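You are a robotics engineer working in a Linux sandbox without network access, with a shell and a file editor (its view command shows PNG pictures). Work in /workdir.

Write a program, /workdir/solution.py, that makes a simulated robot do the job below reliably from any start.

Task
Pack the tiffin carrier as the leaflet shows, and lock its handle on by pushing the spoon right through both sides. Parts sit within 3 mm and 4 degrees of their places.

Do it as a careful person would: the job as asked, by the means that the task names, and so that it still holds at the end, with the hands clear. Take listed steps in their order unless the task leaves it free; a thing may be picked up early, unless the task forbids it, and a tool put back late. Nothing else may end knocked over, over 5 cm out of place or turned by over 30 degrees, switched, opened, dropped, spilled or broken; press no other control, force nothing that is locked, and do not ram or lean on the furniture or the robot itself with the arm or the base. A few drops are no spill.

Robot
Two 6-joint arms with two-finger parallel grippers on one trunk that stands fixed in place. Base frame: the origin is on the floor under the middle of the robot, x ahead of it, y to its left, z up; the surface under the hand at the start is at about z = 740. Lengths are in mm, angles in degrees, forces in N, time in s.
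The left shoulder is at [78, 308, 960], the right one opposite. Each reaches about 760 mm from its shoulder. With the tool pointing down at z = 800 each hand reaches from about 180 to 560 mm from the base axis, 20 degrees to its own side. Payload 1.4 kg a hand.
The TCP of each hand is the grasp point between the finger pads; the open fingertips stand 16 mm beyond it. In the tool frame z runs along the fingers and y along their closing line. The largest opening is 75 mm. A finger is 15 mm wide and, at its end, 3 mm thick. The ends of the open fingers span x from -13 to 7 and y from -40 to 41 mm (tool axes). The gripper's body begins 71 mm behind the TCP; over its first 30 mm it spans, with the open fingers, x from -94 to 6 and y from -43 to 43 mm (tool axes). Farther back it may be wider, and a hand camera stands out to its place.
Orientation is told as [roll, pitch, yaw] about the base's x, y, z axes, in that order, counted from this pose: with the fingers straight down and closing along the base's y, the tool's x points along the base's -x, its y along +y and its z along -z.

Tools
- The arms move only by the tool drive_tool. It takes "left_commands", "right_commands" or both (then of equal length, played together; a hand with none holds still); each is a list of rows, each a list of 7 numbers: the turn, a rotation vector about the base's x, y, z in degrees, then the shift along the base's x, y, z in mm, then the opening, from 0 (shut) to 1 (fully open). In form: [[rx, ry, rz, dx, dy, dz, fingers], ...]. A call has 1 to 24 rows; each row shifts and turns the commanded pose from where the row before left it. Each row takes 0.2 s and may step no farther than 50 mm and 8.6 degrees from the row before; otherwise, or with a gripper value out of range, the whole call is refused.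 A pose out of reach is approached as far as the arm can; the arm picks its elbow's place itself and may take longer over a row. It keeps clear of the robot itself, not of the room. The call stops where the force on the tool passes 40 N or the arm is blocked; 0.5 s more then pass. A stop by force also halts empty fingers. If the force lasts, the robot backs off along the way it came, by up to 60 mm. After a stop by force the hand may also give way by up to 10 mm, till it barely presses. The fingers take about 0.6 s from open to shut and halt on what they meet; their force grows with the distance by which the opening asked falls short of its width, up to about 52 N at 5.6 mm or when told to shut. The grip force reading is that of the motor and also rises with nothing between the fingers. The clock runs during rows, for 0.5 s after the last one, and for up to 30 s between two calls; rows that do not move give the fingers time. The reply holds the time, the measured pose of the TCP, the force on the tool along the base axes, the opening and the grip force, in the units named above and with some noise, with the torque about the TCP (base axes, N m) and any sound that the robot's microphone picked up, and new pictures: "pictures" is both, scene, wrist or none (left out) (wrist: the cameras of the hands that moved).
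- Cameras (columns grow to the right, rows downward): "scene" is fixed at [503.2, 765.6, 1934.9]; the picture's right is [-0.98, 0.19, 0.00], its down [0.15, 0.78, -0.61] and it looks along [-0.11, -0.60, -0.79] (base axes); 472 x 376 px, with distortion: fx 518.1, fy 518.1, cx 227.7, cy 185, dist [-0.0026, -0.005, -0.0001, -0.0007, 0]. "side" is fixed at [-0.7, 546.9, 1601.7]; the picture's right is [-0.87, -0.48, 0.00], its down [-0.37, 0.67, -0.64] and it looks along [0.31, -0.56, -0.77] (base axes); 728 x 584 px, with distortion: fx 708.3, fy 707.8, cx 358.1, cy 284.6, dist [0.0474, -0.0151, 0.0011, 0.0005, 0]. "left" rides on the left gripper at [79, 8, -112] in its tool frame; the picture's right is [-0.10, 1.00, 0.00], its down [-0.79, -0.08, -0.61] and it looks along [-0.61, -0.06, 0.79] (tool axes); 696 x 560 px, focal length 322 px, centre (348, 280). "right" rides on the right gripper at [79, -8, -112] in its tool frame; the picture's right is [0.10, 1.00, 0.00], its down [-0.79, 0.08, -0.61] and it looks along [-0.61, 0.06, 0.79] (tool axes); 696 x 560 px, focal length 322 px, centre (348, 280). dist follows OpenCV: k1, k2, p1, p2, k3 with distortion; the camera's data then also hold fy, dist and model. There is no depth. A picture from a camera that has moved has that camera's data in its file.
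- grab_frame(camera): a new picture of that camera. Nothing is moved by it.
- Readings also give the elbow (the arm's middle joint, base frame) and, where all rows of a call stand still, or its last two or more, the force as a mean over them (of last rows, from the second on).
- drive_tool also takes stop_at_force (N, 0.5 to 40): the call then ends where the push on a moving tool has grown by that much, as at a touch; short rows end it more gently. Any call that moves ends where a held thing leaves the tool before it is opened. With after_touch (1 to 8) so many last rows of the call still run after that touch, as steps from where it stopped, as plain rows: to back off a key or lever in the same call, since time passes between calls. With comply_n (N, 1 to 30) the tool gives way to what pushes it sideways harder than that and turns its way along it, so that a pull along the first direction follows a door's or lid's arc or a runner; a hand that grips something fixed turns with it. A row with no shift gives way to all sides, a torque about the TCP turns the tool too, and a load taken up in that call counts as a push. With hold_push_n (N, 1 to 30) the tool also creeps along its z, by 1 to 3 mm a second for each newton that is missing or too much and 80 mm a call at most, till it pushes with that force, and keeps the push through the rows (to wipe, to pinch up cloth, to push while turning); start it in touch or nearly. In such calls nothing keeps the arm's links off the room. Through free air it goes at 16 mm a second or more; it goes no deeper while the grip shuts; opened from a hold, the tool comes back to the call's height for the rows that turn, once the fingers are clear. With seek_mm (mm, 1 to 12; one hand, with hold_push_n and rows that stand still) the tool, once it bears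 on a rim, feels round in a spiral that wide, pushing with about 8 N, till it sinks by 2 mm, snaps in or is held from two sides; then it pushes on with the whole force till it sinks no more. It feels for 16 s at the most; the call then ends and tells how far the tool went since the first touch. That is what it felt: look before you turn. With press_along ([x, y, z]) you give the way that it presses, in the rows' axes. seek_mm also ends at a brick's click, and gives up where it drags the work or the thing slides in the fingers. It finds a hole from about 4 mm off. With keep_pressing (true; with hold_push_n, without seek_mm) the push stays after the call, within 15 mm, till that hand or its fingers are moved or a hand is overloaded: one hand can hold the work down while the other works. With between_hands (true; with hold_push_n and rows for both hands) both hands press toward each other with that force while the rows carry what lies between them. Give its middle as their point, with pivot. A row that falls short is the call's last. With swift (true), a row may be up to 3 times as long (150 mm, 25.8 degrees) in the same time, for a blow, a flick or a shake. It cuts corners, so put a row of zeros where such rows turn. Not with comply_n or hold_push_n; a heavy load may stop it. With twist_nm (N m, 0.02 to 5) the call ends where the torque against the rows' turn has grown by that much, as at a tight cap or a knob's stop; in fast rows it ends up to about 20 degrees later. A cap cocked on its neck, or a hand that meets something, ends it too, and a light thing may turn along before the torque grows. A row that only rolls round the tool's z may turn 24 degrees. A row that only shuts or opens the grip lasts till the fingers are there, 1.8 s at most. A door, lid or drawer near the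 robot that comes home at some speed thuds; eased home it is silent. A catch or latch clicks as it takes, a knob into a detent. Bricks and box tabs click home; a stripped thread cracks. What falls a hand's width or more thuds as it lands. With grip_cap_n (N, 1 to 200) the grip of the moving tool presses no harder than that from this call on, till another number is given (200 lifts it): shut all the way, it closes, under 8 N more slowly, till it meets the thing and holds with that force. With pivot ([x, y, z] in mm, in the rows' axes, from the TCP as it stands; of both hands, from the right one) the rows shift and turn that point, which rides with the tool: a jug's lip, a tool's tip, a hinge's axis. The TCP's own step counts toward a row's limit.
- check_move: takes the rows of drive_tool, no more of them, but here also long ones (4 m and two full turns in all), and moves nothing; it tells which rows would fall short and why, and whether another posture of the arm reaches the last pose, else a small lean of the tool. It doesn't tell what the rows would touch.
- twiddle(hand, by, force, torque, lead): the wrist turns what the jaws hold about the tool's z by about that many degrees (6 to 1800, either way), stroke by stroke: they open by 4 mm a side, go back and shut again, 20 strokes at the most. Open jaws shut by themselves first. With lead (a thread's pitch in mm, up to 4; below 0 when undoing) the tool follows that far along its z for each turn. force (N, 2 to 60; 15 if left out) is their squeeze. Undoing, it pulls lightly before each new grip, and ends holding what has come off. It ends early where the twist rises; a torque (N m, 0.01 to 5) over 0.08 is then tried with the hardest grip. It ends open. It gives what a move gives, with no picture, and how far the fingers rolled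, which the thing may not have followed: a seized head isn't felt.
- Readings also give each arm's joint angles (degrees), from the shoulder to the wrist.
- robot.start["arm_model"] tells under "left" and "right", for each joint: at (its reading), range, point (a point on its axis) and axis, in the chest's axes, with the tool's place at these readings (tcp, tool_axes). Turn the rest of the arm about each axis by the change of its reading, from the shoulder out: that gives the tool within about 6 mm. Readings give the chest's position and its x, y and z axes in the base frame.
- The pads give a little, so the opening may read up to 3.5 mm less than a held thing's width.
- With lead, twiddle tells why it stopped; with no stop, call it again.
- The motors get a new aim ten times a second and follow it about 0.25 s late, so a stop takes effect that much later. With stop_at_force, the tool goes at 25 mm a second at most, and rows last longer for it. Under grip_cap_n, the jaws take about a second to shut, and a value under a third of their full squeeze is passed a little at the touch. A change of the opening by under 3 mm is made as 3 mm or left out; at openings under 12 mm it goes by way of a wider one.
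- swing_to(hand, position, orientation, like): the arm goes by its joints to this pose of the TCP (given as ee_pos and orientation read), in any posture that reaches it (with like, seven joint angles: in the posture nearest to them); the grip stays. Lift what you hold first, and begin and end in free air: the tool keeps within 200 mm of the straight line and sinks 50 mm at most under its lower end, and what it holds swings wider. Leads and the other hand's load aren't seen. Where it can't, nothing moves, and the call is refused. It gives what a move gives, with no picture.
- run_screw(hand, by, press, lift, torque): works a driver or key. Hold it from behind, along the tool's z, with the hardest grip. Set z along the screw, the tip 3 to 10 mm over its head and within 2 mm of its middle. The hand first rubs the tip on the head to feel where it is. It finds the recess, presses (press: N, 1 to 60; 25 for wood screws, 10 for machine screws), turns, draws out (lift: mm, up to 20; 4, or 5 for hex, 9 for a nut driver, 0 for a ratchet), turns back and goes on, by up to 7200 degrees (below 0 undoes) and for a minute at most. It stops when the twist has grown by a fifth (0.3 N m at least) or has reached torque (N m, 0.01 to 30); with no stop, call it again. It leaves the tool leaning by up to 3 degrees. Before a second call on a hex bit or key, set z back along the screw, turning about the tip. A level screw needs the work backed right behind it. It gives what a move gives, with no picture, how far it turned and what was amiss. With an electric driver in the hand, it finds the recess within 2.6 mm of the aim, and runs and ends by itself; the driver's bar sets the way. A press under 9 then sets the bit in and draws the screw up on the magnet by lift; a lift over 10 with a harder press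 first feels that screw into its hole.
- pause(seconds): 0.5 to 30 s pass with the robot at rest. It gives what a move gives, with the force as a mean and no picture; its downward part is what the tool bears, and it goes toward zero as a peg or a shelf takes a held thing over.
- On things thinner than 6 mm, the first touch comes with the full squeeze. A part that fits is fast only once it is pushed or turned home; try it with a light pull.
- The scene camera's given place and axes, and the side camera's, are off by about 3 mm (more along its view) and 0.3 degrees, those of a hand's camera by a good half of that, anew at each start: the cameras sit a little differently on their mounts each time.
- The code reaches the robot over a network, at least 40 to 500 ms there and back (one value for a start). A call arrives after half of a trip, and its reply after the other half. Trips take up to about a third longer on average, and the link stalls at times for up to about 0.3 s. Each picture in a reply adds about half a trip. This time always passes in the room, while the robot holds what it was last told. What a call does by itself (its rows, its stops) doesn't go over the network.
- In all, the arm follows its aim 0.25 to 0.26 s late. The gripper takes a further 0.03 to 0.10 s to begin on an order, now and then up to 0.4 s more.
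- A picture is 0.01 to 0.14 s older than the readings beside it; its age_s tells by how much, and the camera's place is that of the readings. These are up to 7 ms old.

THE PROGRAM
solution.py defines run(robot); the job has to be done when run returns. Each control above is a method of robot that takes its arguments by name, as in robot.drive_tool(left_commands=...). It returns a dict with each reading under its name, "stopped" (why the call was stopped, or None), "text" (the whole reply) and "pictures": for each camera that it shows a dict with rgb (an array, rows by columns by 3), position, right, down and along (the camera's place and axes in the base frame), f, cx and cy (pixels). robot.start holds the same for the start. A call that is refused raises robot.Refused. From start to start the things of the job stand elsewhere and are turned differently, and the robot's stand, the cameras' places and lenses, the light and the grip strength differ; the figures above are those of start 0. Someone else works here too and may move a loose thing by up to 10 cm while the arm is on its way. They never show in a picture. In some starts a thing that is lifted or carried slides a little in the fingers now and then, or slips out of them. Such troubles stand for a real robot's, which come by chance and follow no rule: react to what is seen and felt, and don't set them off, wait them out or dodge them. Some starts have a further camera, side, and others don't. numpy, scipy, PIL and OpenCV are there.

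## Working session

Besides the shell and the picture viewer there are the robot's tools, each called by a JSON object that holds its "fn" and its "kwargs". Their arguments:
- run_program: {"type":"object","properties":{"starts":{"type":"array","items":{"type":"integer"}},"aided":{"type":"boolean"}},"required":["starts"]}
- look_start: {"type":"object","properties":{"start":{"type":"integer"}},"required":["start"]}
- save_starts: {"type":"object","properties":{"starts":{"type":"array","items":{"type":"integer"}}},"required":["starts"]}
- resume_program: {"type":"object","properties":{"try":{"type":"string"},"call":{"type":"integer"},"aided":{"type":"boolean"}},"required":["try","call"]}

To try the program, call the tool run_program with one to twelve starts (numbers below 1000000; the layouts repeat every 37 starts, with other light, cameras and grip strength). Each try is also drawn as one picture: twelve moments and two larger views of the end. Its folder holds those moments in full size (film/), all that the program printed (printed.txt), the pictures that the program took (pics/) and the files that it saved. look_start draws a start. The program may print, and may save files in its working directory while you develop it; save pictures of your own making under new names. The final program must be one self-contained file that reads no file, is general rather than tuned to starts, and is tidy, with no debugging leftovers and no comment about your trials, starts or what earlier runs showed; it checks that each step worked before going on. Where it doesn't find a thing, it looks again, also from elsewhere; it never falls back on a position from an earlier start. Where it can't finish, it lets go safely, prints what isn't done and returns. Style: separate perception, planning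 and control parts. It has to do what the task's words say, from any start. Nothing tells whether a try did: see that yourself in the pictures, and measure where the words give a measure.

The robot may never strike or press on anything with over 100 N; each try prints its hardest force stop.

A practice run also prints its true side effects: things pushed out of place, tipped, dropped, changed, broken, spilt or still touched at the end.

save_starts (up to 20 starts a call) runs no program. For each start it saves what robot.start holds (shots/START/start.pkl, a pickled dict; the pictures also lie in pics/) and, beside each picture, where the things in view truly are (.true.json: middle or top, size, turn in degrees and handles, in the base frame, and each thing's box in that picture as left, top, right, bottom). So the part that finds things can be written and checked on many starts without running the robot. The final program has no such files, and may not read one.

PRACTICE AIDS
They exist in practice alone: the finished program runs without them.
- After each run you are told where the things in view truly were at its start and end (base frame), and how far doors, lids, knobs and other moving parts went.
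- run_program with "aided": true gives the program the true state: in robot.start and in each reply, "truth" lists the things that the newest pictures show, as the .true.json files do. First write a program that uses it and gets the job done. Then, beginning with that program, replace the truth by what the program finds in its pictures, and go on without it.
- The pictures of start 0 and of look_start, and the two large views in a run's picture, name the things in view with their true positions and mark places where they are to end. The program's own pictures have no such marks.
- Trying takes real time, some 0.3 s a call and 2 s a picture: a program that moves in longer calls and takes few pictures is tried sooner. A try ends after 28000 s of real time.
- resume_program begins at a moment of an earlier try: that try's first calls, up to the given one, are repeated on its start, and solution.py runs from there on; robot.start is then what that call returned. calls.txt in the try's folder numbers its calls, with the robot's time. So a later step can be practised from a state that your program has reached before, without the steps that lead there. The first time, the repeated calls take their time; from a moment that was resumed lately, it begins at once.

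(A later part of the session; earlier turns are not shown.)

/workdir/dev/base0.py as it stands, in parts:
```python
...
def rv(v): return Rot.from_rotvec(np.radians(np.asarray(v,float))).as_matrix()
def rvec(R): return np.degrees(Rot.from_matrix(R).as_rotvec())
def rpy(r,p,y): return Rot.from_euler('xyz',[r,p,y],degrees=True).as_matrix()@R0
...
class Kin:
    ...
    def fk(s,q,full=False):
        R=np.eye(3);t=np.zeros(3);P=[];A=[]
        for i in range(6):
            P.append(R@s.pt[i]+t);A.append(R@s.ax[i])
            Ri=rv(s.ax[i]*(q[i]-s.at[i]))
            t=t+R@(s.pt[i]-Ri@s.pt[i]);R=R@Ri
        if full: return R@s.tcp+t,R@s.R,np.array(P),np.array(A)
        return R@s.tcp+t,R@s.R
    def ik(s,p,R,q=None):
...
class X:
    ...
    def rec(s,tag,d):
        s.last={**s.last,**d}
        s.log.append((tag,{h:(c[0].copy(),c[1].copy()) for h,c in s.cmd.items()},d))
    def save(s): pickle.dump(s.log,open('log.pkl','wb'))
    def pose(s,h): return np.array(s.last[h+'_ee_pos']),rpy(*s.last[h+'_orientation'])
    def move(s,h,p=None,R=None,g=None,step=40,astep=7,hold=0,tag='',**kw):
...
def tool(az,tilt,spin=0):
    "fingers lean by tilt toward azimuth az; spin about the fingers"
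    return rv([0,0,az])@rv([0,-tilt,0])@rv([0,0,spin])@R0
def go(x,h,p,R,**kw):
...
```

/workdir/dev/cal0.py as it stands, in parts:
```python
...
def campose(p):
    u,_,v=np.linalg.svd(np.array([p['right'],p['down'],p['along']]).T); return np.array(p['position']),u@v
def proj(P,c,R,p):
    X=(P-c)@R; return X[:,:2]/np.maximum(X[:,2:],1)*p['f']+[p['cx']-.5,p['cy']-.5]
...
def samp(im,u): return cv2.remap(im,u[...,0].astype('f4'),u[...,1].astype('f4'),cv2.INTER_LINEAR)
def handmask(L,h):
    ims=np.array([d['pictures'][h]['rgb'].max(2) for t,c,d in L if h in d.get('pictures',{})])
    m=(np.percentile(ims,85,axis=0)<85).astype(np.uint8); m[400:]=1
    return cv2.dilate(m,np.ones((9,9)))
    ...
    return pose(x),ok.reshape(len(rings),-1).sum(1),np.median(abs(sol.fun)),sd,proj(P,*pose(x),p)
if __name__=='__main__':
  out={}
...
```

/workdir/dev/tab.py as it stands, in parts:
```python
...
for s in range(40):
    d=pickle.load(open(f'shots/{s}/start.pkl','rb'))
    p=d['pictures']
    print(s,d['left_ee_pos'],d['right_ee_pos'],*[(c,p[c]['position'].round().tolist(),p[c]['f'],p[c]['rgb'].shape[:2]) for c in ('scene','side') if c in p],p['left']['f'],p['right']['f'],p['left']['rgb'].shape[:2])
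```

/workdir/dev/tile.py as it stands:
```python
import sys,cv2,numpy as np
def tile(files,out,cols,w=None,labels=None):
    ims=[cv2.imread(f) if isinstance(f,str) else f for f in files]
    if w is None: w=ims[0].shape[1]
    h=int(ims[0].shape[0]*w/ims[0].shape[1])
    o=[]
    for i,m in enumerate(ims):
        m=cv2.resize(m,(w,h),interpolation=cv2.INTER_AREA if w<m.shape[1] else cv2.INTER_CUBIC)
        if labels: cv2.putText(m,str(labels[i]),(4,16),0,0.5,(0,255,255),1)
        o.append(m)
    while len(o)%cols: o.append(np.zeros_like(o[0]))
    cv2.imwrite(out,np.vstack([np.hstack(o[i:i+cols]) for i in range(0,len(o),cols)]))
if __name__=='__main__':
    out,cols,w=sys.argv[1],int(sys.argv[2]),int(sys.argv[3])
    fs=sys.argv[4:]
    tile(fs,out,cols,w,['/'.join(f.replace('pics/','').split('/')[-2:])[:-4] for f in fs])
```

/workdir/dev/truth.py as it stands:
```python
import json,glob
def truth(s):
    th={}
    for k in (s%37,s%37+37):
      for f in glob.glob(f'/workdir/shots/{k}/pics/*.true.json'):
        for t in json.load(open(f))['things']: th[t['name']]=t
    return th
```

View /workdir/v/a.png

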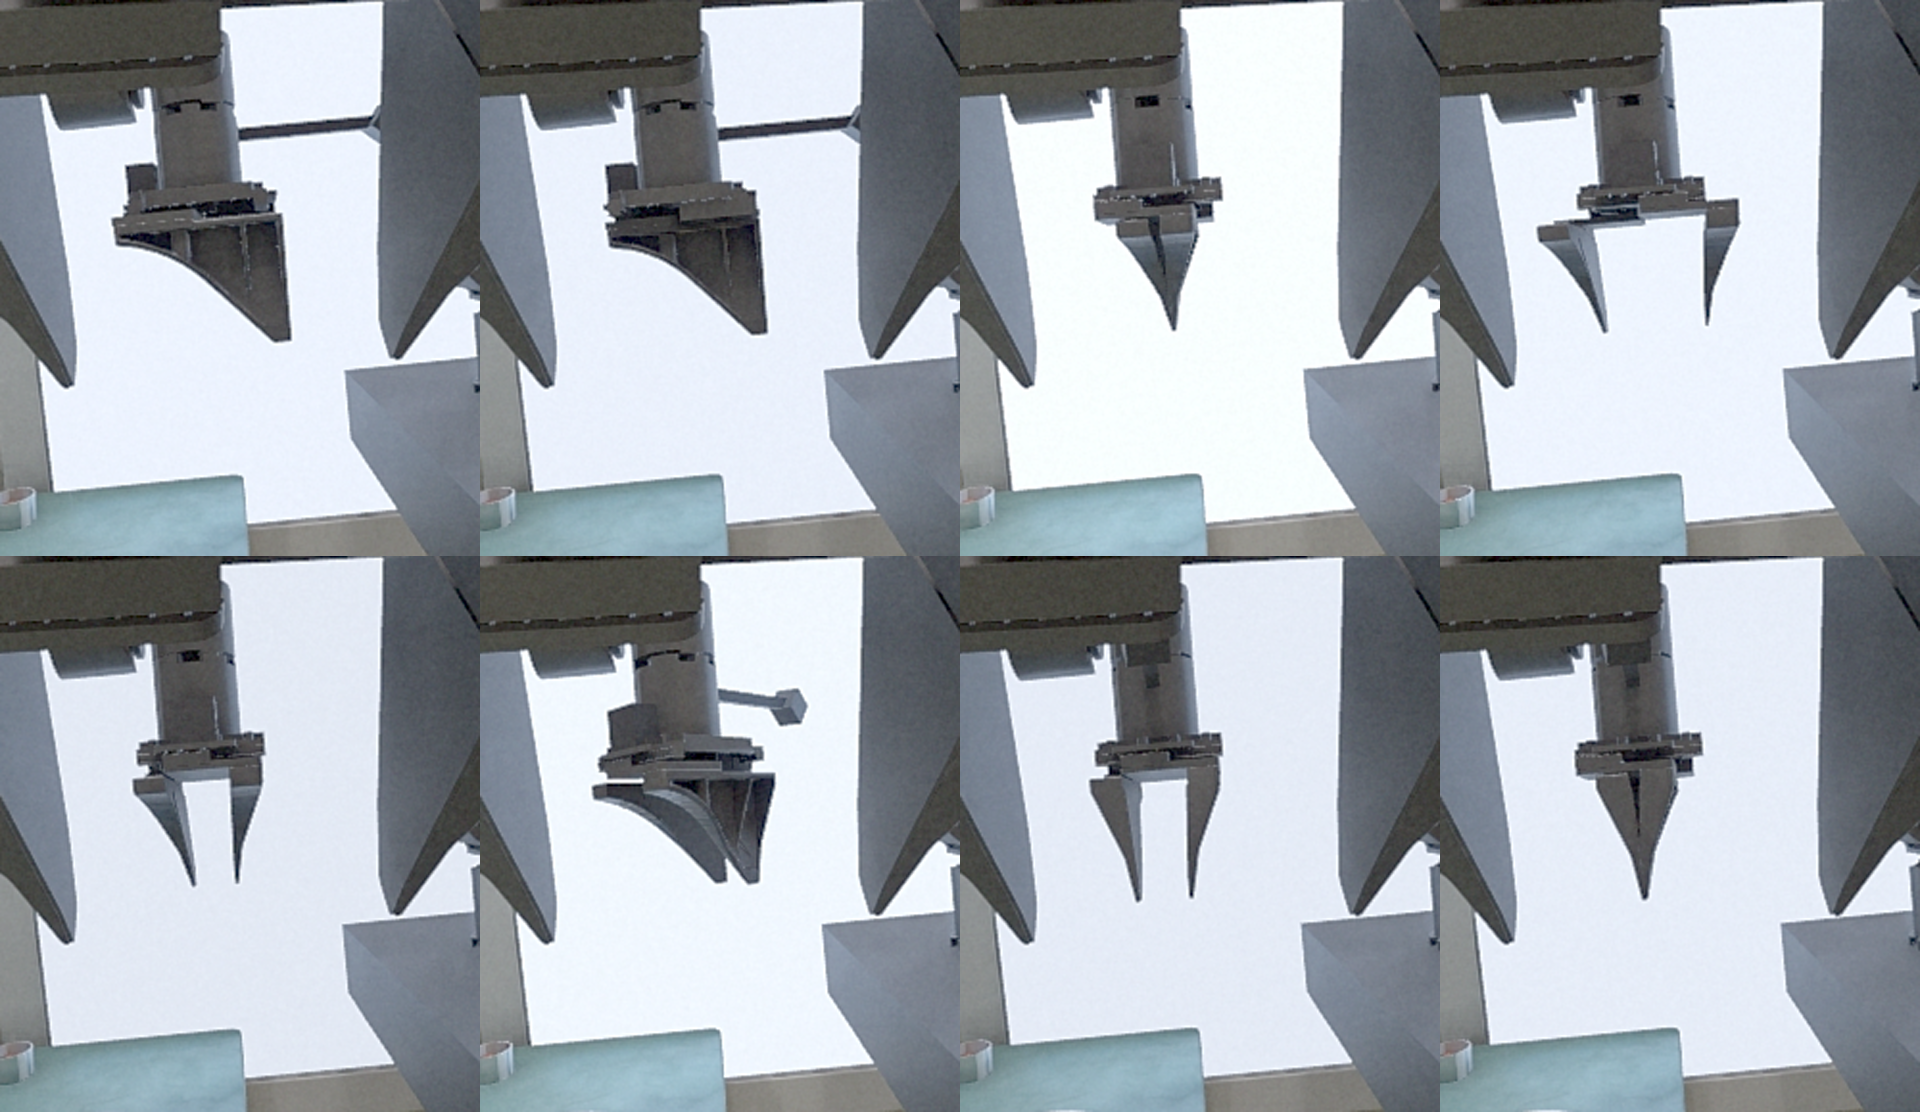

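View /workdir/v/b.png

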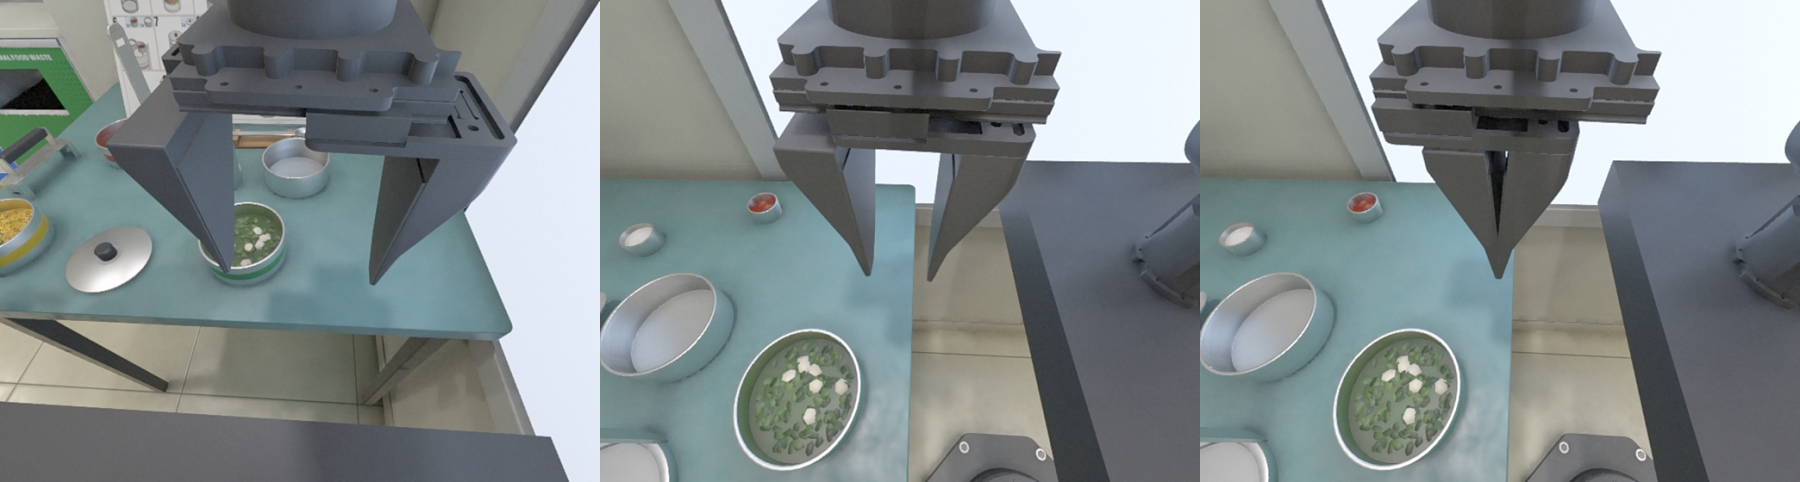

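```bash
cd /workdir; cat > dev/t.py <<'E'
from cal0 import *
L=pickle.load(open('runs/007_start22/log.pkl','rb'))
V=[];last=L[0][2]
for t,c,d in L[1:]:
    last={**last,**d}
    if 'left' in d.get('pictures',{}): V.append((d['pictures']['left'],np.array(last['right_ee_pos']),rpy(*last['right_orientation']),last['right_gripper_width']))
def px(i,x,y): return np.array([695-((x-480*(i%4))/1.92+230-.5),559-((y-556*(i//4))/1.92+130-.5)])
obs=[(1,[0,0,16],760,333),(2,[0,0,16],1174,330),(3,[0,1,16],1606,332),(3,[0,-1,16],1707,325),(4,[0,1,16],194,885),(4,[0,-1,16],238,883),(6,[0,-1,16],1139,901),(6,[0,1,16],1191,898),(7,[0,0,16],1645,899),
 (1,[-44,0,-130],677,132),(2,[-44,0,-130],1154,132),(7,[-44,0,-130],1634,688)]
def cam(x,p):
    c,R=campose(p); return c+x[3:6],R@rv(x[:3])
def W(x,i,P): return V[i][1]+(np.array(P,float)+[44,0,0])@(rv(x[6:9])@V[i][2]).T-V[i][2]@[44,0,0]
def f(x):
    o=[]
    for i,P,a,b in obs:
        P=np.array(P,float);P[1]*=-(V[i][3]/2+1); 
        if P[2]>0:P[0]=x[9]
        e=proj(W(x,i,[P]),*cam(x,V[i][0]),V[i][0])[0]-px(i,a,b)
        o.append(e*[1,P[2]>0])
    return np.r_[np.ravel(o),x/np.r_[[5]*3,[15]*3,[4]*3,5]]
s=least_squares(f,np.zeros(10));print(s.x,s.fun[:24],[v[3] for v in V])
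ims=[]
for i,ax,off in((1,0,0),(2,1,4),(3,1,4)):
    a,z=np.meshgrid(np.arange(-110,90,.25)+(10 if ax else 0),np.arange(-170,30,.25))
    P=np.zeros(a.shape+(3,));P[...,ax]=a;P[...,2]=z;P[...,1-ax]=off
    u=proj(W(s.x,i,P.reshape(-1,3)),*cam(s.x,V[i][0]),V[i][0]).reshape(a.shape+(2,))
    m=((samp(V[i][0]['rgb'],u)[...,::-1]/255)**.55*255).astype(np.uint8).copy()
    g=m.copy()
    for k in range(0,800,40):
        cv2.line(g,(k,0),(k,800),(0,0,255));cv2.line(g,(0,k),(800,k),(0,0,255))
    m=cv2.addWeighted(m,.7,g,.3,0)
    for k in range(0,800,40):
        cv2.putText(m,f'{a[0,k]:.0f}',(k,795),0,.35,(255,0,0));cv2.putText(m,f'{z[k,0]:.0f}',(0,k),0,.35,(255,0,0))
    ims.append(m)
cv2.imwrite('v/a.png',np.hstack([ims[0],ims[1][:,200:600],ims[2][:,100:700]]))
E
python3 dev/t.py
```

```text
[ 2.42  0.43  0.09 -0.86 -0.99 -4.33  0.66 -0.42 -1.15  0.55] [-0.04 -0.80 -0.31  0.09  0.10  0.23 -0.06  0.01 -0.32 -0.15  0.58  0.24 -0.06  0.05 -0.10  0.28 -0.02  0.03  0.58  0.00 -0.09  0.00 -0.25  0.00] [75.1, 0.0, 0.0, 74.5, 29.9, 29.9, 29.9, 0.0]
```

View /workdir/v/a.png

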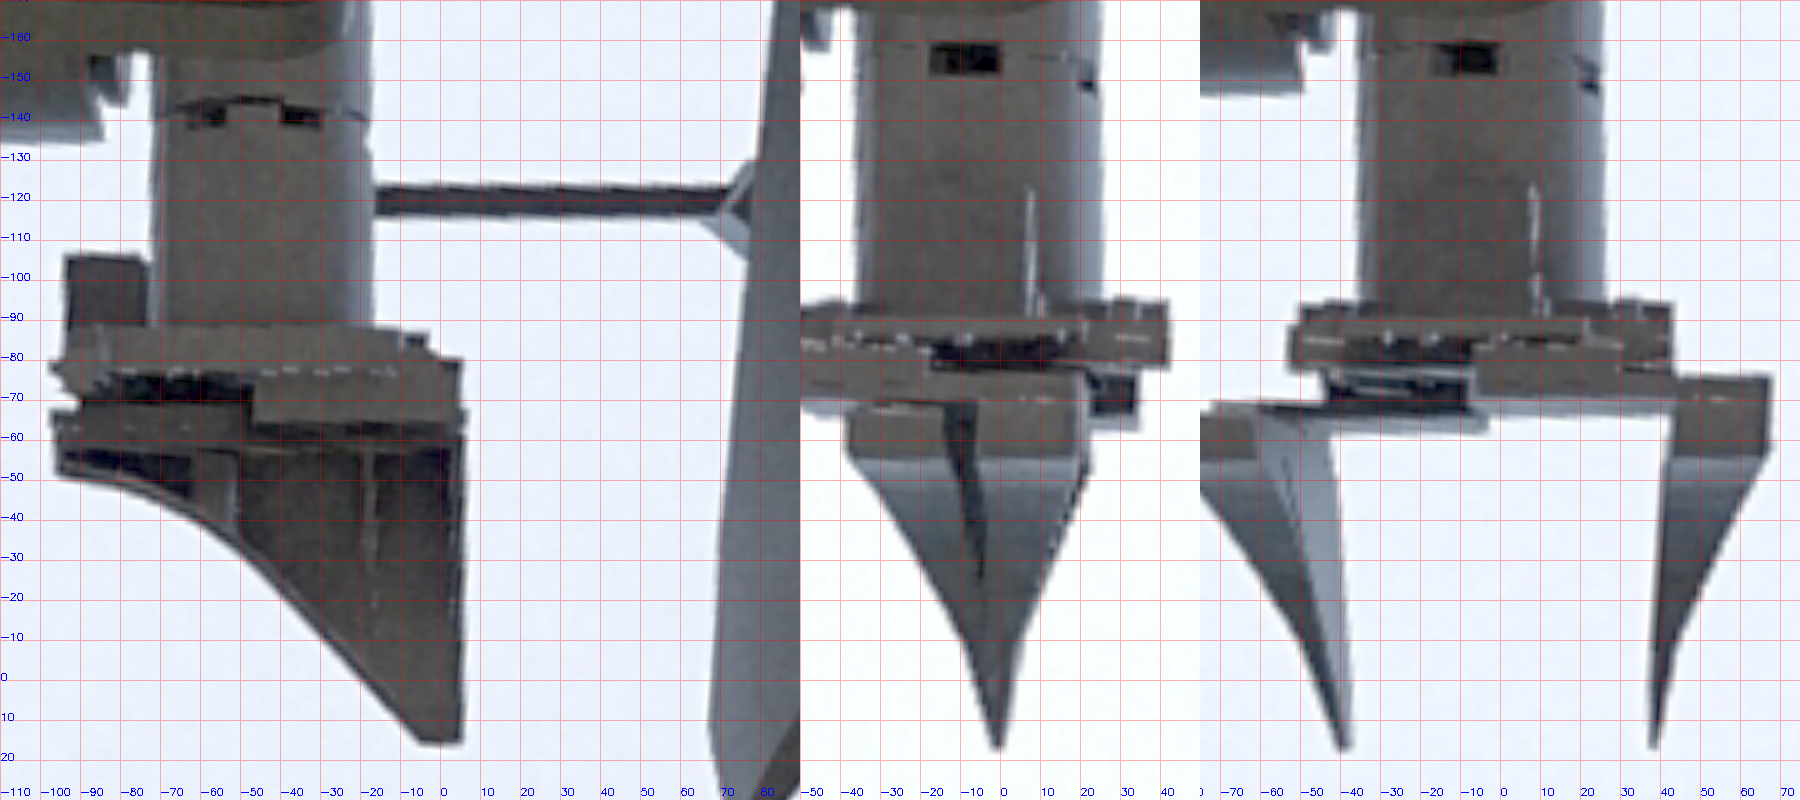

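```bash
cd /workdir; cat > dev/ortho.py <<'E'
from cal0 import *
from truth import truth
def projd(P,p):
    c,R=campose(p);X=(P-c)@R;x,y=X[:,0]/X[:,2],X[:,1]/X[:,2];k=p.get('dist',np.zeros(5));r=x*x+y*y
    g=1+k[0]*r+k[1]*r*r
    return np.c_[(x*g+2*k[2]*x*y+k[3]*(r+2*x*x))*p['f']+p['cx']-.5,(y*g+k[2]*(r+2*y*y)+2*k[3]*x*y)*p.get('fy',p['f'])+p['cy']-.5]
def ortho(p,z,res=2):
    y,x=np.meshgrid(np.arange(450,-700,-res),np.arange(1000,-100,-res))
    m=samp(p['rgb'],projd(np.c_[x.ravel(),y.ravel(),np.full(x.size,z)],p).reshape(x.shape+(2,)))[...,::-1].copy();g=m.copy()
    for v in range(0,1000,100): cv2.line(g,(0,(1000-v)//res),(2000,(1000-v)//res),(0,0,255));cv2.putText(m,str(v),(0,(1000-v)//res),0,.35,(0,255,255))
    for v in range(-600,500,100): cv2.line(g,((450-v)//res,0),((450-v)//res,2000),(0,0,255));cv2.putText(m,str(v),((450-v)//res,m.shape[0]-4),0,.35,(0,255,255))
    return cv2.addWeighted(m,.75,g,.25,0)
if __name__=='__main__':
    S=[(1,'side',740),(7,'side',740),(31,'side',740),(24,'side',740),(24,'side',893),(0,'scene',893)]
    tile([ortho(pickle.load(open(f'shots/{s}/start.pkl','rb'))['pictures'][c],z) for s,c,z in S],'v/a.png',3,labels=S)
E
python3 dev/ortho.py
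```

```text
(no output)
```

View /workdir/v/a.png

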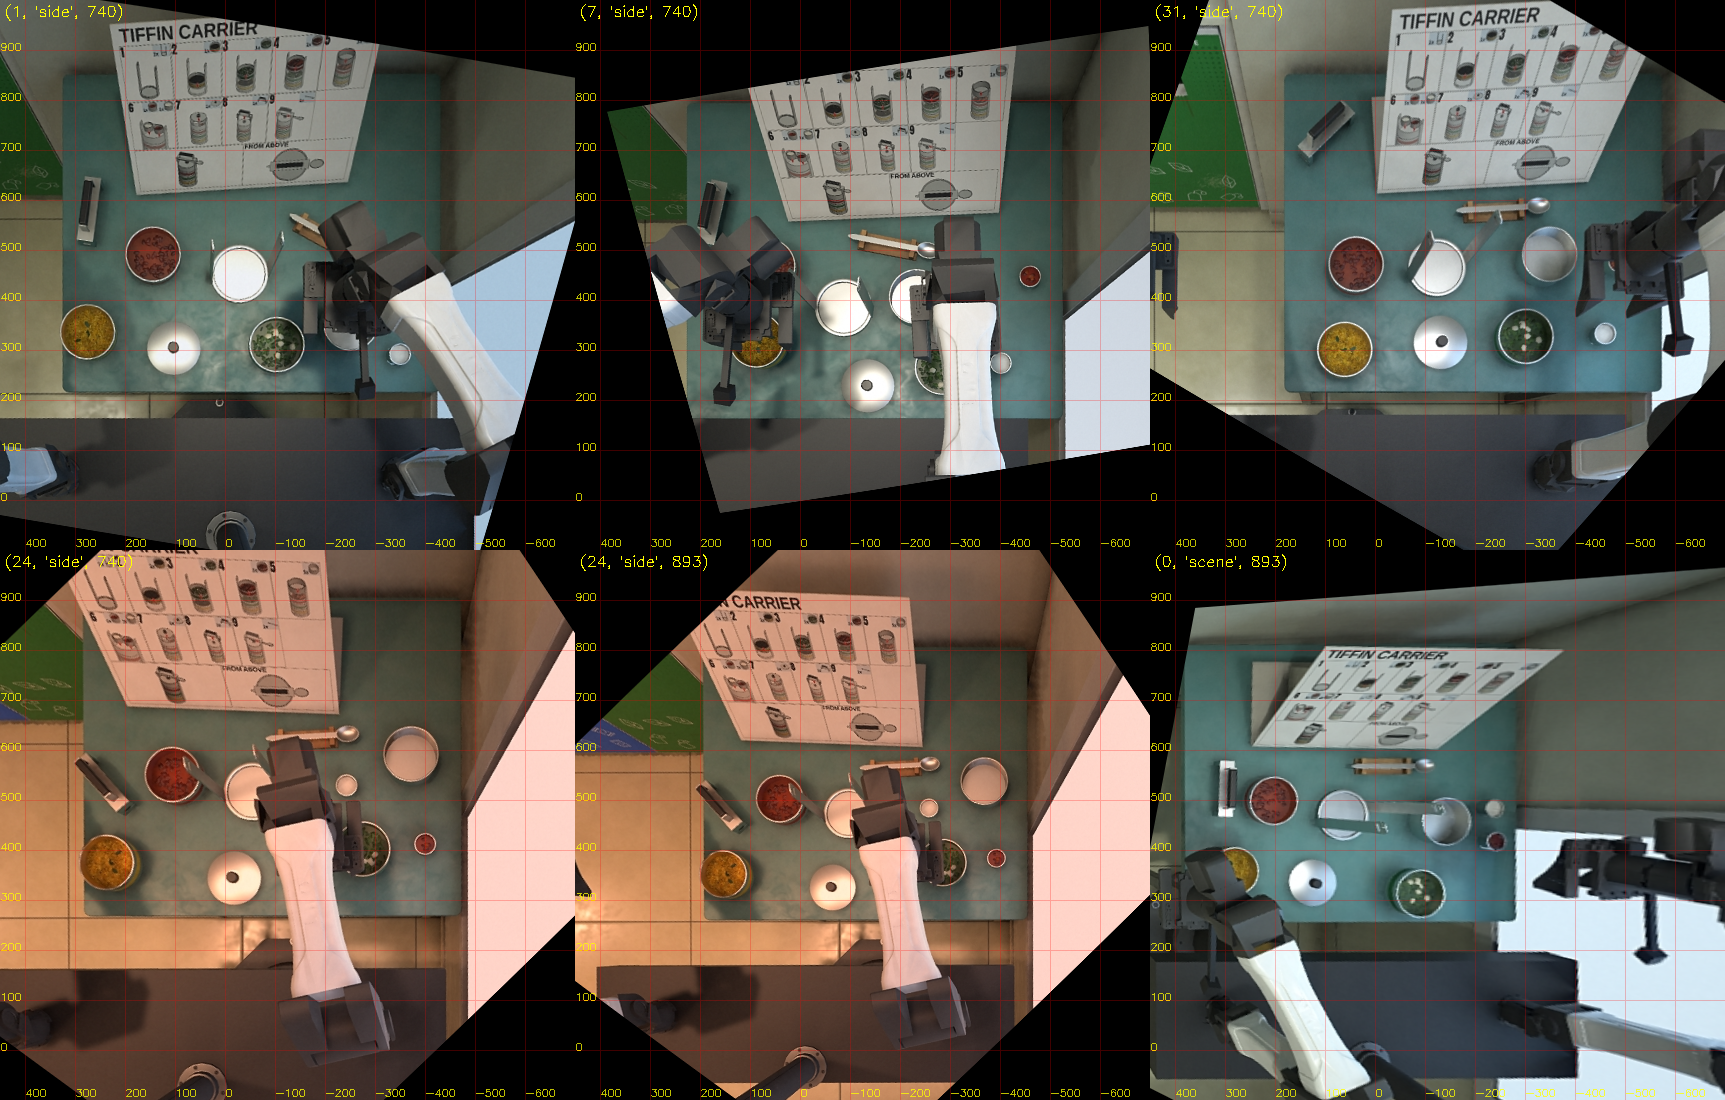

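```bash
cd /workdir; cat dev/base0.py > solution.py; cat >> solution.py <<'E'
import time
def run(robot):
    x=X(robot); h='right'
    try:
        go(x,h,[430,-250,990],tool(20,25)); go(x,h,[500,-230,900],tool(40,30),hold=2)
        q0=x.K[h].ik(*x.cmd[h])[0]; t=time.time()
        for a in list(np.arange(1,12)*.2)+list(2.2-np.arange(1,23)*.2)+list(-2.2+np.arange(1,23)*.2)+[2.25,2.3,2.35,2.4,2.45,2.5,3,3.5,4.5,4.5,6.5,6.6,6.7,6.8,6.9,7,7.1,4,3.9,3.8,3.7,3.6]:
            x.move(h,*x.K[h].fk(q0+a*np.array([1,1,-1,1,1,1])),tag='s')
        print(time.time()-t)
        print(robot.check_move(right_commands=[[0,0,0,-300,0,0,1],[0,0,0,0,0,-100,1]]))
    finally: x.save()
E
```

```text
(no output)
```

{"fn": "run_program", "kwargs": {"starts": [5,19], "aided": true}}

```text
start 5: the program ran to its end; ended at 90 s after 80 calls; force stops 0; side effects: none; picture: runs/008_start5/film.png
truly, at the start (base frame, mm): tiffin frame middle [526.0, 7.0, 846.0], turned -90.0 degrees; rice tin middle [391.0, 207.0, 762.0], turned 43.0 degrees; spinach tin middle [325.0, -139.0, 762.0], turned 176.0 degrees; bean tin middle [542.0, 154.0, 762.0], turned -88.0 degrees; empty tin middle [492.0, -156.0, 762.0], turned 129.0 degrees; curd cup middle [561.0, -333.0, 753.0], turned 152.0 degrees; pickle cup middle [365.0, -278.0, 753.0], turned -45.0 degrees; tiffin lid middle [383.0, 16.0, 753.0], turned -93.0 degrees; tiffin handle middle [568.0, 265.0, 774.0], turned -158.0 degrees; locking spoon middle [629.0, -136.0, 760.0], turned -95.0 degrees; spoon rest middle [630.0, -124.0, 750.0], turned -95.0 degrees
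truly, at the end (base frame, mm): tiffin frame middle [526.0, 7.0, 846.0], turned -90.0 degrees; rice tin middle [391.0, 207.0, 762.0], turned 43.0 degrees; spinach tin middle [325.0, -139.0, 762.0], turned 176.0 degrees; bean tin middle [542.0, 154.0, 762.0], turned -88.0 degrees; empty tin middle [492.0, -156.0, 762.0], turned 129.0 degrees; curd cup middle [561.0, -333.0, 753.0], turned 152.0 degrees; pickle cup middle [365.0, -278.0, 753.0], turned -45.0 degrees; tiffin lid middle [383.0, 16.0, 753.0], turned -93.0 degrees; tiffin handle middle [568.0, 265.0, 774.0], turned -158.0 degrees; locking spoon middle [629.0, -136.0, 760.0], turned -95.0 degrees; spoon rest middle [630.0, -124.0, 750.0], turned -95.0 degrees; tiffin leaflet middle [775.0, -22.0, 873.0], turned -88.0 degrees
59.22612285614014
{'stopped': None, 'text': "right hand would fall short: row 1, 2 (row 1: the arm would meet the robot's body; short by 43.0 mm and 0.0 degrees; no clear posture reaches the last pose from here)", 'right hand would fall short': "row 1, 2 (row 1: the arm would meet the robot's body; short by 43.0 mm and 0.0 degrees; no clear posture reaches the last pose from here)", 'truth': [{'name': 'tiffin frame', 'centre': [526.0, 7.0, 846.0], 'size': [116.0, 114.0, 212.0], 'yaw': -90.0, 'tilt': 0, 'foot_top_z': [740.0, 952.0]}, {'name': 'rice tin', 'centre': [391.0, 207.0, 762.0], 'size': [106.0, 106.0, 44.0], 'yaw': 43.0, 'tilt': 0, 'foot_top_z': [740.0, 784.0]}, {'name': 'spinach tin', 'centre': [325.0, -139.0, 762.0], 'size': [106.0, 106.0, 44.0], 'yaw': 176.0, 'tilt': 0, 'foot_top_z': [740.0, 784.0]}, {'name': 'bean tin', 'centre': [542.0, 154.0, 762.0], 'size': [106.0, 106.0, 44.0], 'yaw': -88.0, 'tilt': 0, 'foot_top_z': [740.0, 784.0]}, {'name': 'empty tin', 'centre': [492.0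, -156.0, 762.0], 'size': [106.0, 106.0, 44.0], 'yaw': 129.0, 'tilt': 0, 'foot_top_z': [740.0, 784.0]}, {'name': 'curd cup', 'centre': [561.0, -333.0, 753.0], 'size': [43.0, 43.0, 26.0], 'yaw': 152.0, 'tilt': 0, 'foot_top_z': [740.0, 766.0]}, {'name': 'pickle cup', 'centre': [365.0, -278.0, 753.0], 'size': [43.0, 43.0, 26.0], 'yaw': -45.0, 'tilt': 0, 'foot_top_z': [740.0, 766.0]}, {'name': 'tiffin lid', 'centre': [383.0, 16.0, 753.0], 'size': [106.0, 106.0, 26.0], 'yaw': -93.0, 'tilt': 0, 'foot_top_z': [740.0, 765.0]}, {'name': 'tiffin handle', 'centre': [568.0, 265.0, 774.0], 'size': [124.0, 32.0, 69.0], 'yaw': -158.0, 'tilt': 0, 'foot_top_z': [740.0, 809.0]}, {'name': 'locking spoon', 'centre': [629.0, -136.0, 760.0], 'size': [182.0, 31.0, 8.0], 'yaw': -95.0, 'tilt': 0, 'foot_top_z': [756.0, 764.0]}, {'name': 'spoon rest', 'centre': [630.0, -124.0, 750.0], 'size': [120.0, 36.0, 20.0], 'yaw': -95.0, 'tilt': 0, 'foot_top_z': [740.0, 760.0]}, {'name': 'tiffin leaflet', 'centre': [775.0, -22.0, 873.0], 'size': [420.0, 193.0, 265.0], 'yaw': -88.0, 'tilt': 0, 'foot_top_z': [740.0, 1005.0]}], 'pictures': {}}

start 19: the program ran to its end; ended at 84 s after 80 calls; force stops 0; side effects: none; picture: runs/008_start19/film.png
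truly, at the start (base frame, mm): tiffin frame middle [502.0, -17.0, 846.0], turned -99.0 degrees; rice tin middle [367.0, 237.0, 762.0], turned -73.0 degrees; spinach tin middle [346.0, -198.0, 762.0], turned 3.0 degrees; bean tin middle [546.0, 149.0, 762.0], turned -75.0 degrees; empty tin middle [503.0, -205.0, 762.0], turned -142.0 degrees; curd cup middle [410.0, -329.0, 753.0], turned 32.0 degrees; pickle cup middle [383.0, -35.0, 753.0], turned -176.0 degrees; tiffin lid middle [344.0, 83.0, 753.0], turned -90.0 degrees; tiffin handle middle [647.0, 241.0, 774.0], turned 89.0 degrees; locking spoon middle [639.0, -145.0, 760.0], turned -93.0 degrees; spoon rest middle [640.0, -132.0, 750.0], turned -93.0 degrees
truly, at the end (base frame, mm): tiffin frame middle [502.0, -17.0, 846.0], turned -99.0 degrees; rice tin middle [367.0, 237.0, 762.0], turned -73.0 degrees; spinach tin middle [346.0, -198.0, 762.0], turned 3.0 degrees; bean tin middle [546.0, 149.0, 762.0], turned -75.0 degrees; empty tin middle [503.0, -205.0, 762.0], turned -142.0 degrees; curd cup middle [410.0, -329.0, 753.0], turned 32.0 degrees; pickle cup middle [383.0, -35.0, 753.0], turned -176.0 degrees; tiffin lid middle [344.0, 83.0, 753.0], turned -90.0 degrees; tiffin handle middle [647.0, 241.0, 774.0], turned 89.0 degrees; locking spoon middle [639.0, -145.0, 760.0], turned -93.0 degrees; spoon rest middle [640.0, -132.0, 750.0], turned -93.0 degrees; tiffin leaflet middle [778.0, 7.0, 873.0], turned -89.0 degrees
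57.892823457717896
{'stopped': None, 'text': "right hand would fall short: row 1, 2 (row 1: the arm would meet the robot's body; short by 43.0 mm and 0.0 degrees; no clear posture reaches the last pose from here)", 'right hand would fall short': "row 1, 2 (row 1: the arm would meet the robot's body; short by 43.0 mm and 0.0 degrees; no clear posture reaches the last pose from here)", 'truth': [{'name': 'tiffin frame', 'centre': [502.0, -17.0, 846.0], 'size': [116.0, 114.0, 212.0], 'yaw': -99.0, 'tilt': 0, 'foot_top_z': [740.0, 952.0]}, {'name': 'rice tin', 'centre': [367.0, 237.0, 762.0], 'size': [106.0, 106.0, 44.0], 'yaw': -73.0, 'tilt': 0, 'foot_top_z': [740.0, 784.0]}, {'name': 'spinach tin', 'centre': [346.0, -198.0, 762.0], 'size': [106.0, 106.0, 44.0], 'yaw': 3.0, 'tilt': 0, 'foot_top_z': [740.0, 784.0]}, {'name': 'bean tin', 'centre': [546.0, 149.0, 762.0], 'size': [106.0, 106.0, 44.0], 'yaw': -75.0, 'tilt': 0, 'foot_top_z': [740.0, 784.0]}, {'name': 'empty tin', 'centre': [503.0, -205.0, 762.0], 'size': [106.0, 106.0, 44.0], 'yaw': -142.0, 'tilt': 0, 'foot_top_z': [740.0, 784.0]}, {'name': 'curd cup', 'centre': [410.0, -329.0, 753.0], 'size': [43.0, 43.0, 26.0], 'yaw': 32.0, 'tilt': 0, 'foot_top_z': [740.0, 766.0]}, {'name': 'pickle cup', 'centre': [383.0, -35.0, 753.0], 'size': [43.0, 43.0, 26.0], 'yaw': -176.0, 'tilt': 0, 'foot_top_z': [740.0, 766.0]}, {'name': 'tiffin lid', 'centre': [344.0, 83.0, 753.0], 'size': [106.0, 106.0, 26.0], 'yaw': -90.0, 'tilt': 0, 'foot_top_z': [740.0, 766.0]}, {'name': 'tiffin handle', 'centre': [647.0, 241.0, 774.0], 'size': [124.0, 32.0, 69.0], 'yaw': 89.0, 'tilt': 0, 'foot_top_z': [740.0, 809.0]}, {'name': 'locking spoon', 'centre': [639.0, -145.0, 760.0], 'size': [182.0, 31.0, 8.0], 'yaw': -93.0, 'tilt': 0, 'foot_top_z': [756.0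, 764.0]}, {'name': 'spoon rest', 'centre': [640.0, -132.0, 750.0], 'size': [120.0, 36.0, 20.0], 'yaw': -93.0, 'tilt': 0, 'foot_top_z': [740.0, 760.0]}, {'name': 'tiffin leaflet', 'centre': [778.0, 7.0, 873.0], 'size': [420.0, 193.0, 265.0], 'yaw': -89.0, 'tilt': 0, 'foot_top_z': [740.0, 1005.0]}], 'pictures': {}}
```

```bash
cd /workdir; python3 -c "import matplotlib; print(matplotlib.__version__)"; cat > dev/t.py <<'E'
from cal0 import *
im=np.full((800,1800,3),255,np.uint8)
for row,s in enumerate((5,19)):
    L=pickle.load(open(f'runs/008_start{s}/log.pkl','rb'));h='right'
    K=Kin(L[0][2]['arm_model'][h],np.array([0,0,960.]))
    Q=np.array([np.array(d[h+'_joint angles'])[[0,1,3,4,5,6]] for t,c,d in L[2:]]);C=np.array([K.ik(*c[h],Q[0])[0] for t,c,d in L[2:]])
    for j in range(6):
        o=np.array([300*j+(100 if j!=2 else 200),400*row+(260 if j!=2 else 140)]);pts=(o+np.c_[C[:,j]-C[0,j],-(Q[:,j]-C[0,j])]*27).astype(int)
        cv2.line(im,tuple(o+[-100,100]),tuple(o+[100,-100]),(200,200,200))
        cv2.polylines(im,[pts],False,(255,0,0));[cv2.circle(im,tuple(p),2,(0,0,255)) for p in pts]
    if row==0:
        for j in (0,1,2,3): print(j,' '.join(f'{v:.2f}' for v in (C-Q)[:,j]))
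cv2.imwrite('v/a.png',im)
E
python3 dev/t.py
```

```text
0 -0.32 -0.12 -0.02 0.08 0.08 0.18 0.18 0.18 0.18 0.38 0.38 0.38 0.18 0.08 -0.02 -0.02 -0.12 -0.32 -0.22 -0.32 -0.22 -0.32 -0.12 -0.22 -0.32 -0.12 -0.12 -0.12 -0.22 -0.12 -0.02 -0.22 -0.22 -0.32 -0.12 -0.02 -0.02 0.18 0.38 0.28 0.28 0.28 0.48 0.38 0.38 0.48 0.38 0.28 0.38 0.38 0.18 0.28 0.28 0.38 0.48 0.38 0.43 0.28 0.33 0.38 0.23 0.18 0.18 0.08 0.08 0.08 0.28 0.28 0.28 0.18 0.28 0.28 0.28 -0.22 -0.22 -0.22 -0.32 -0.32
1 1.48 1.48 1.28 1.48 1.38 0.98 0.98 0.78 0.98 0.98 0.58 0.58 0.38 0.18 -0.02 -0.22 -0.32 -0.62 -0.72 -0.92 -1.02 -1.12 -1.12 -1.02 -1.22 -0.92 -1.12 -1.22 -0.72 -0.92 -1.12 -1.32 -1.12 -1.22 -1.02 -0.82 -0.72 -0.42 -0.22 -0.02 0.18 0.28 0.48 0.68 0.78 0.98 1.08 0.58 0.78 0.68 0.88 1.08 0.98 0.68 0.88 0.78 0.83 0.88 0.93 0.98 0.73 0.78 0.88 0.98 0.88 0.78 0.58 0.68 0.78 0.88 0.88 0.88 0.98 -1.42 -1.52 -1.12 -1.22 -1.32
2 -1.72 -1.52 -1.22 -1.42 -1.42 -0.62 -0.52 -0.42 -0.62 -0.72 -0.32 -0.42 -0.12 0.08 0.28 0.48 0.48 0.68 0.58 0.78 0.38 0.48 0.38 0.48 0.68 0.28 0.58 0.78 0.08 0.28 0.48 0.68 0.48 0.58 0.28 0.08 -0.12 -0.32 -0.52 -0.52 -0.72 -0.82 -0.52 -0.72 -0.52 -0.72 -0.82 -0.32 -0.42 -0.32 -0.52 -0.72 -0.82 -0.42 -0.62 -0.52 -0.57 -0.62 -0.67 -0.72 -0.57 -0.42 -0.52 -0.72 -0.52 -0.52 -0.32 -0.42 -0.52 -0.62 -0.72 -0.52 -0.62 0.18 0.28 0.28 0.38 0.38
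3 -0.38 -0.18 0.02 0.22 0.42 0.22 0.42 0.22 0.42 0.62 0.32 0.52 0.32 0.12 -0.18 -0.38 -0.38 -0.68 -0.58 -0.78 -0.58 -0.78 -0.58 -0.78 -0.98 -0.58 -0.88 -1.08 -0.38 -0.58 -0.78 -0.98 -0.58 -0.68 -0.48 -0.28 -0.18 0.02 0.32 0.32 0.52 0.52 0.22 0.52 0.32 0.52 0.62 0.32 0.52 0.12 0.32 0.52 0.62 0.52 0.72 0.52 0.57 0.72 0.67 0.72 0.27 0.22 0.42 0.72 0.61 0.61 0.42 0.52 0.62 0.72 0.82 0.32 0.42 -0.69 -0.79 -0.38 -0.48 -0.58Traceback (most recent call last):
  File "<string>", line 1, in <module>
    import matplotlib; print(matplotlib.__version__)
    ^^^^^^^^^^^^^^^^^
ModuleNotFoundError: No module named 'matplotlib'
```

View /workdir/v/a.png

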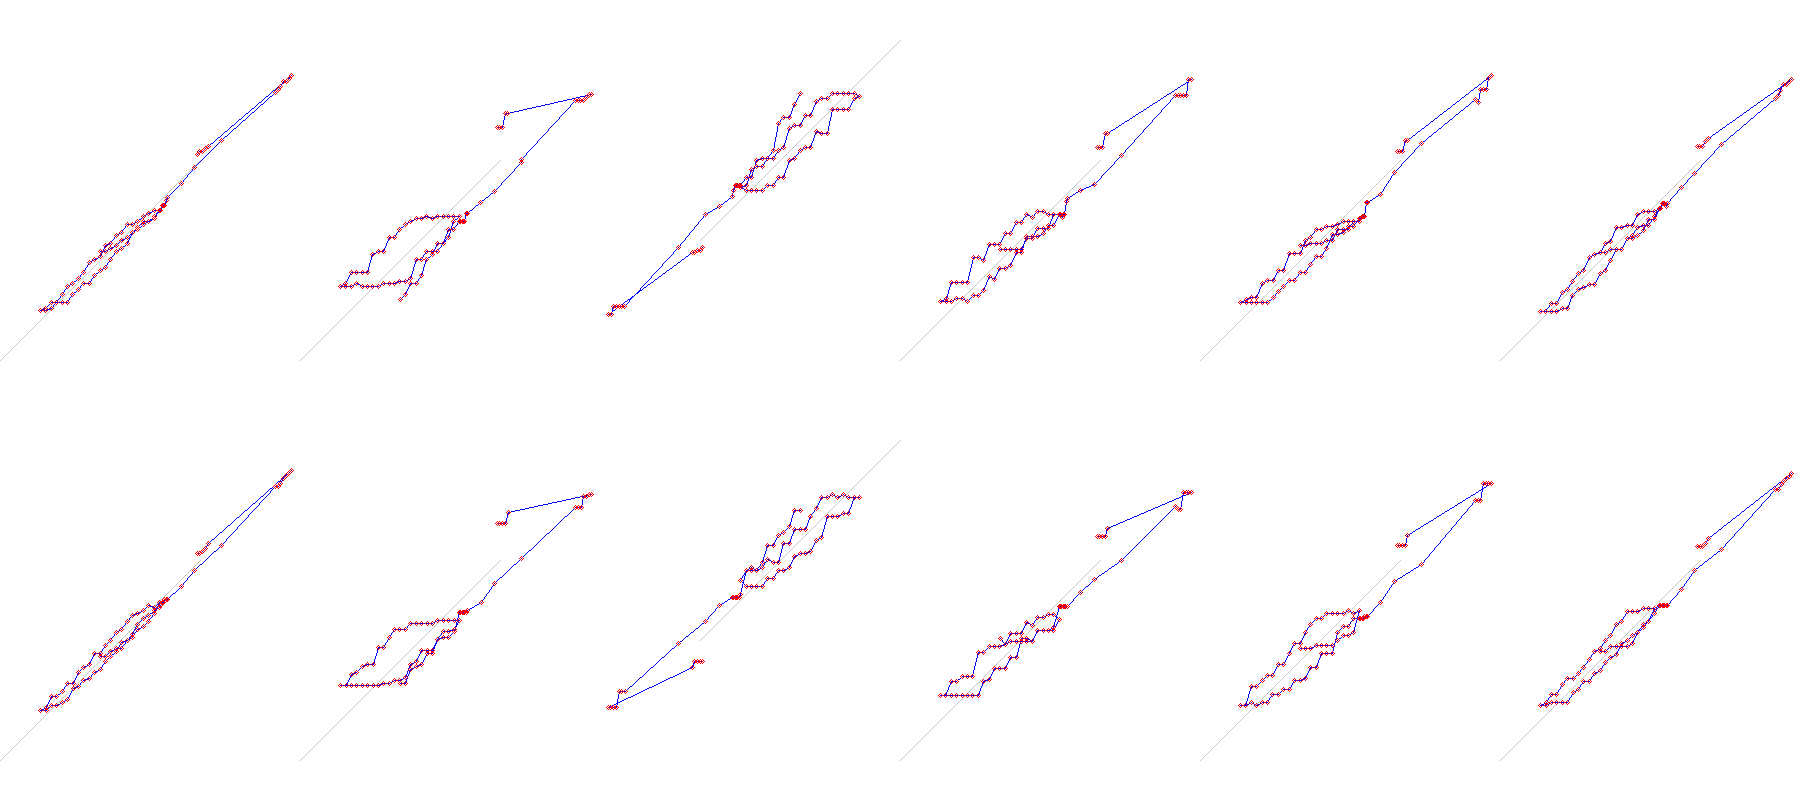

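```bash
cd /workdir; cat dev/base0.py > solution.py; cat >> solution.py <<'E'
def run(robot):
    x=X(robot); h='right'; rng=np.random.default_rng(0)
    D=np.array([.28,.9,.55,.55,.5,.4]); out=[]
    def play(qs):
        rows=[]
        for q in qs:
            p,R=x.K[h].fk(q); p0,Ra=x.cmd[h]; rows.append([*map(float,rvec(R@Ra.T)),*map(float,p-p0),1.]); x.cmd[h]=(p,R)
        d=robot.drive_tool(right_commands=rows); d.pop('truth',0); x.rec('',d); return d
    def meas():
        q=np.array(x.last[h+'_joint angles'])[[0,1,3,4,5,6]]; p,R,P,A=x.K[h].fk(q,True); pm,Rm=x.pose(h)
        J=np.vstack([np.radians(np.cross(A,p-P).T)/3,A.T,np.eye(6)])
        return q+np.linalg.lstsq(J,np.r_[(pm-p)/3,rvec(Rm@R.T),np.zeros(6)],rcond=None)[0]
    try:
        go(x,h,[430,-250,990],tool(20,25))
        for pi,(p,R) in enumerate((([500,-230,900],tool(40,30)),([400,-200,930],tool(85,35)))):
            go(x,h,p,R,hold=2); q0=x.K[h].ik(*x.cmd[h])[0]
            for mode in ('fast','slow','dither','same'):
                for k in range(12 if mode!='fast' else 20):
                    q=meas(); qd=q0+rng.uniform(-1.2,1.2,6); s=np.sign(qd-q)
                    if mode=='fast': qs=[qd+s*D]
                    if mode=='slow': qs=[q+(qd-q)*a+s*D for a in (.2,.4,.6,.8,1)]
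                    if mode=='dither': qs=[qd+D*a*np.array([1,1,-1,1,1,1]) for a in (2,-1.9,1.8,-1.7,1.6,-1.5,1.4,-1.3,1.2,-1.1,1,-.9,0)]
                    if mode=='same':
                        s=np.array([1,1,-1,1,1,1]); qs=[qd-s*(D+1)]*2+[qd+s*D]
                    d=play(qs); out.append((pi,mode,q,qd,s,meas(),x.pose(h)[0]-x.K[h].fk(qd)[0]))
    finally: pickle.dump(out,open('out.pkl','wb'))
E
```

```text
(no output)
```

{"fn": "run_program", "kwargs": {"starts": [5,19], "aided": true}}

```text
start 5: the program ran to its end; ended at 218 s after 115 calls; force stops 0; side effects: none; picture: runs/009_start5/film.png
truly, at the start (base frame, mm): tiffin frame middle [526.0, 7.0, 846.0], turned -90.0 degrees; rice tin middle [391.0, 207.0, 762.0], turned 43.0 degrees; spinach tin middle [325.0, -139.0, 762.0], turned 176.0 degrees; bean tin middle [542.0, 154.0, 762.0], turned -88.0 degrees; empty tin middle [492.0, -156.0, 762.0], turned 129.0 degrees; curd cup middle [561.0, -333.0, 753.0], turned 152.0 degrees; pickle cup middle [365.0, -278.0, 753.0], turned -45.0 degrees; tiffin lid middle [383.0, 16.0, 753.0], turned -93.0 degrees; tiffin handle middle [568.0, 265.0, 774.0], turned -158.0 degrees; locking spoon middle [629.0, -136.0, 760.0], turned -95.0 degrees; spoon rest middle [630.0, -124.0, 750.0], turned -95.0 degrees
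truly, at the end (base frame, mm): tiffin frame middle [526.0, 7.0, 846.0], turned -90.0 degrees; rice tin middle [391.0, 207.0, 762.0], turned 43.0 degrees; spinach tin middle [325.0, -139.0, 762.0], turned 176.0 degrees; bean tin middle [542.0, 154.0, 762.0], turned -88.0 degrees; empty tin middle [492.0, -156.0, 762.0], turned 129.0 degrees; curd cup middle [561.0, -333.0, 753.0], turned 152.0 degrees; pickle cup middle [365.0, -278.0, 753.0], turned -45.0 degrees; tiffin lid middle [383.0, 16.0, 753.0], turned -93.0 degrees; tiffin handle middle [568.0, 265.0, 774.0], turned -158.0 degrees; locking spoon middle [629.0, -136.0, 760.0], turned -95.0 degrees; spoon rest middle [630.0, -124.0, 750.0], turned -95.0 degrees; tiffin leaflet middle [775.0, -22.0, 873.0], turned -88.0 degrees

start 19: the program ran to its end; ended at 209 s after 115 calls; force stops 0; side effects: none; picture: runs/009_start19/film.png
truly, at the start (base frame, mm): tiffin frame middle [502.0, -17.0, 846.0], turned -99.0 degrees; rice tin middle [367.0, 237.0, 762.0], turned -73.0 degrees; spinach tin middle [346.0, -198.0, 762.0], turned 3.0 degrees; bean tin middle [546.0, 149.0, 762.0], turned -75.0 degrees; empty tin middle [503.0, -205.0, 762.0], turned -142.0 degrees; curd cup middle [410.0, -329.0, 753.0], turned 32.0 degrees; pickle cup middle [383.0, -35.0, 753.0], turned -176.0 degrees; tiffin lid middle [344.0, 83.0, 753.0], turned -90.0 degrees; tiffin handle middle [647.0, 241.0, 774.0], turned 89.0 degrees; locking spoon middle [639.0, -145.0, 760.0], turned -93.0 degrees; spoon rest middle [640.0, -132.0, 750.0], turned -93.0 degrees
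truly, at the end (base frame, mm): tiffin frame middle [502.0, -17.0, 846.0], turned -99.0 degrees; rice tin middle [367.0, 237.0, 762.0], turned -73.0 degrees; spinach tin middle [346.0, -198.0, 762.0], turned 3.0 degrees; bean tin middle [546.0, 149.0, 762.0], turned -75.0 degrees; empty tin middle [503.0, -205.0, 762.0], turned -142.0 degrees; curd cup middle [410.0, -329.0, 753.0], turned 32.0 degrees; pickle cup middle [383.0, -35.0, 753.0], turned -176.0 degrees; tiffin lid middle [344.0, 83.0, 753.0], turned -90.0 degrees; tiffin handle middle [647.0, 241.0, 774.0], turned 89.0 degrees; locking spoon middle [639.0, -145.0, 760.0], turned -93.0 degrees; spoon rest middle [640.0, -132.0, 750.0], turned -93.0 degrees; tiffin leaflet middle [778.0, 7.0, 873.0], turned -89.0 degrees
```

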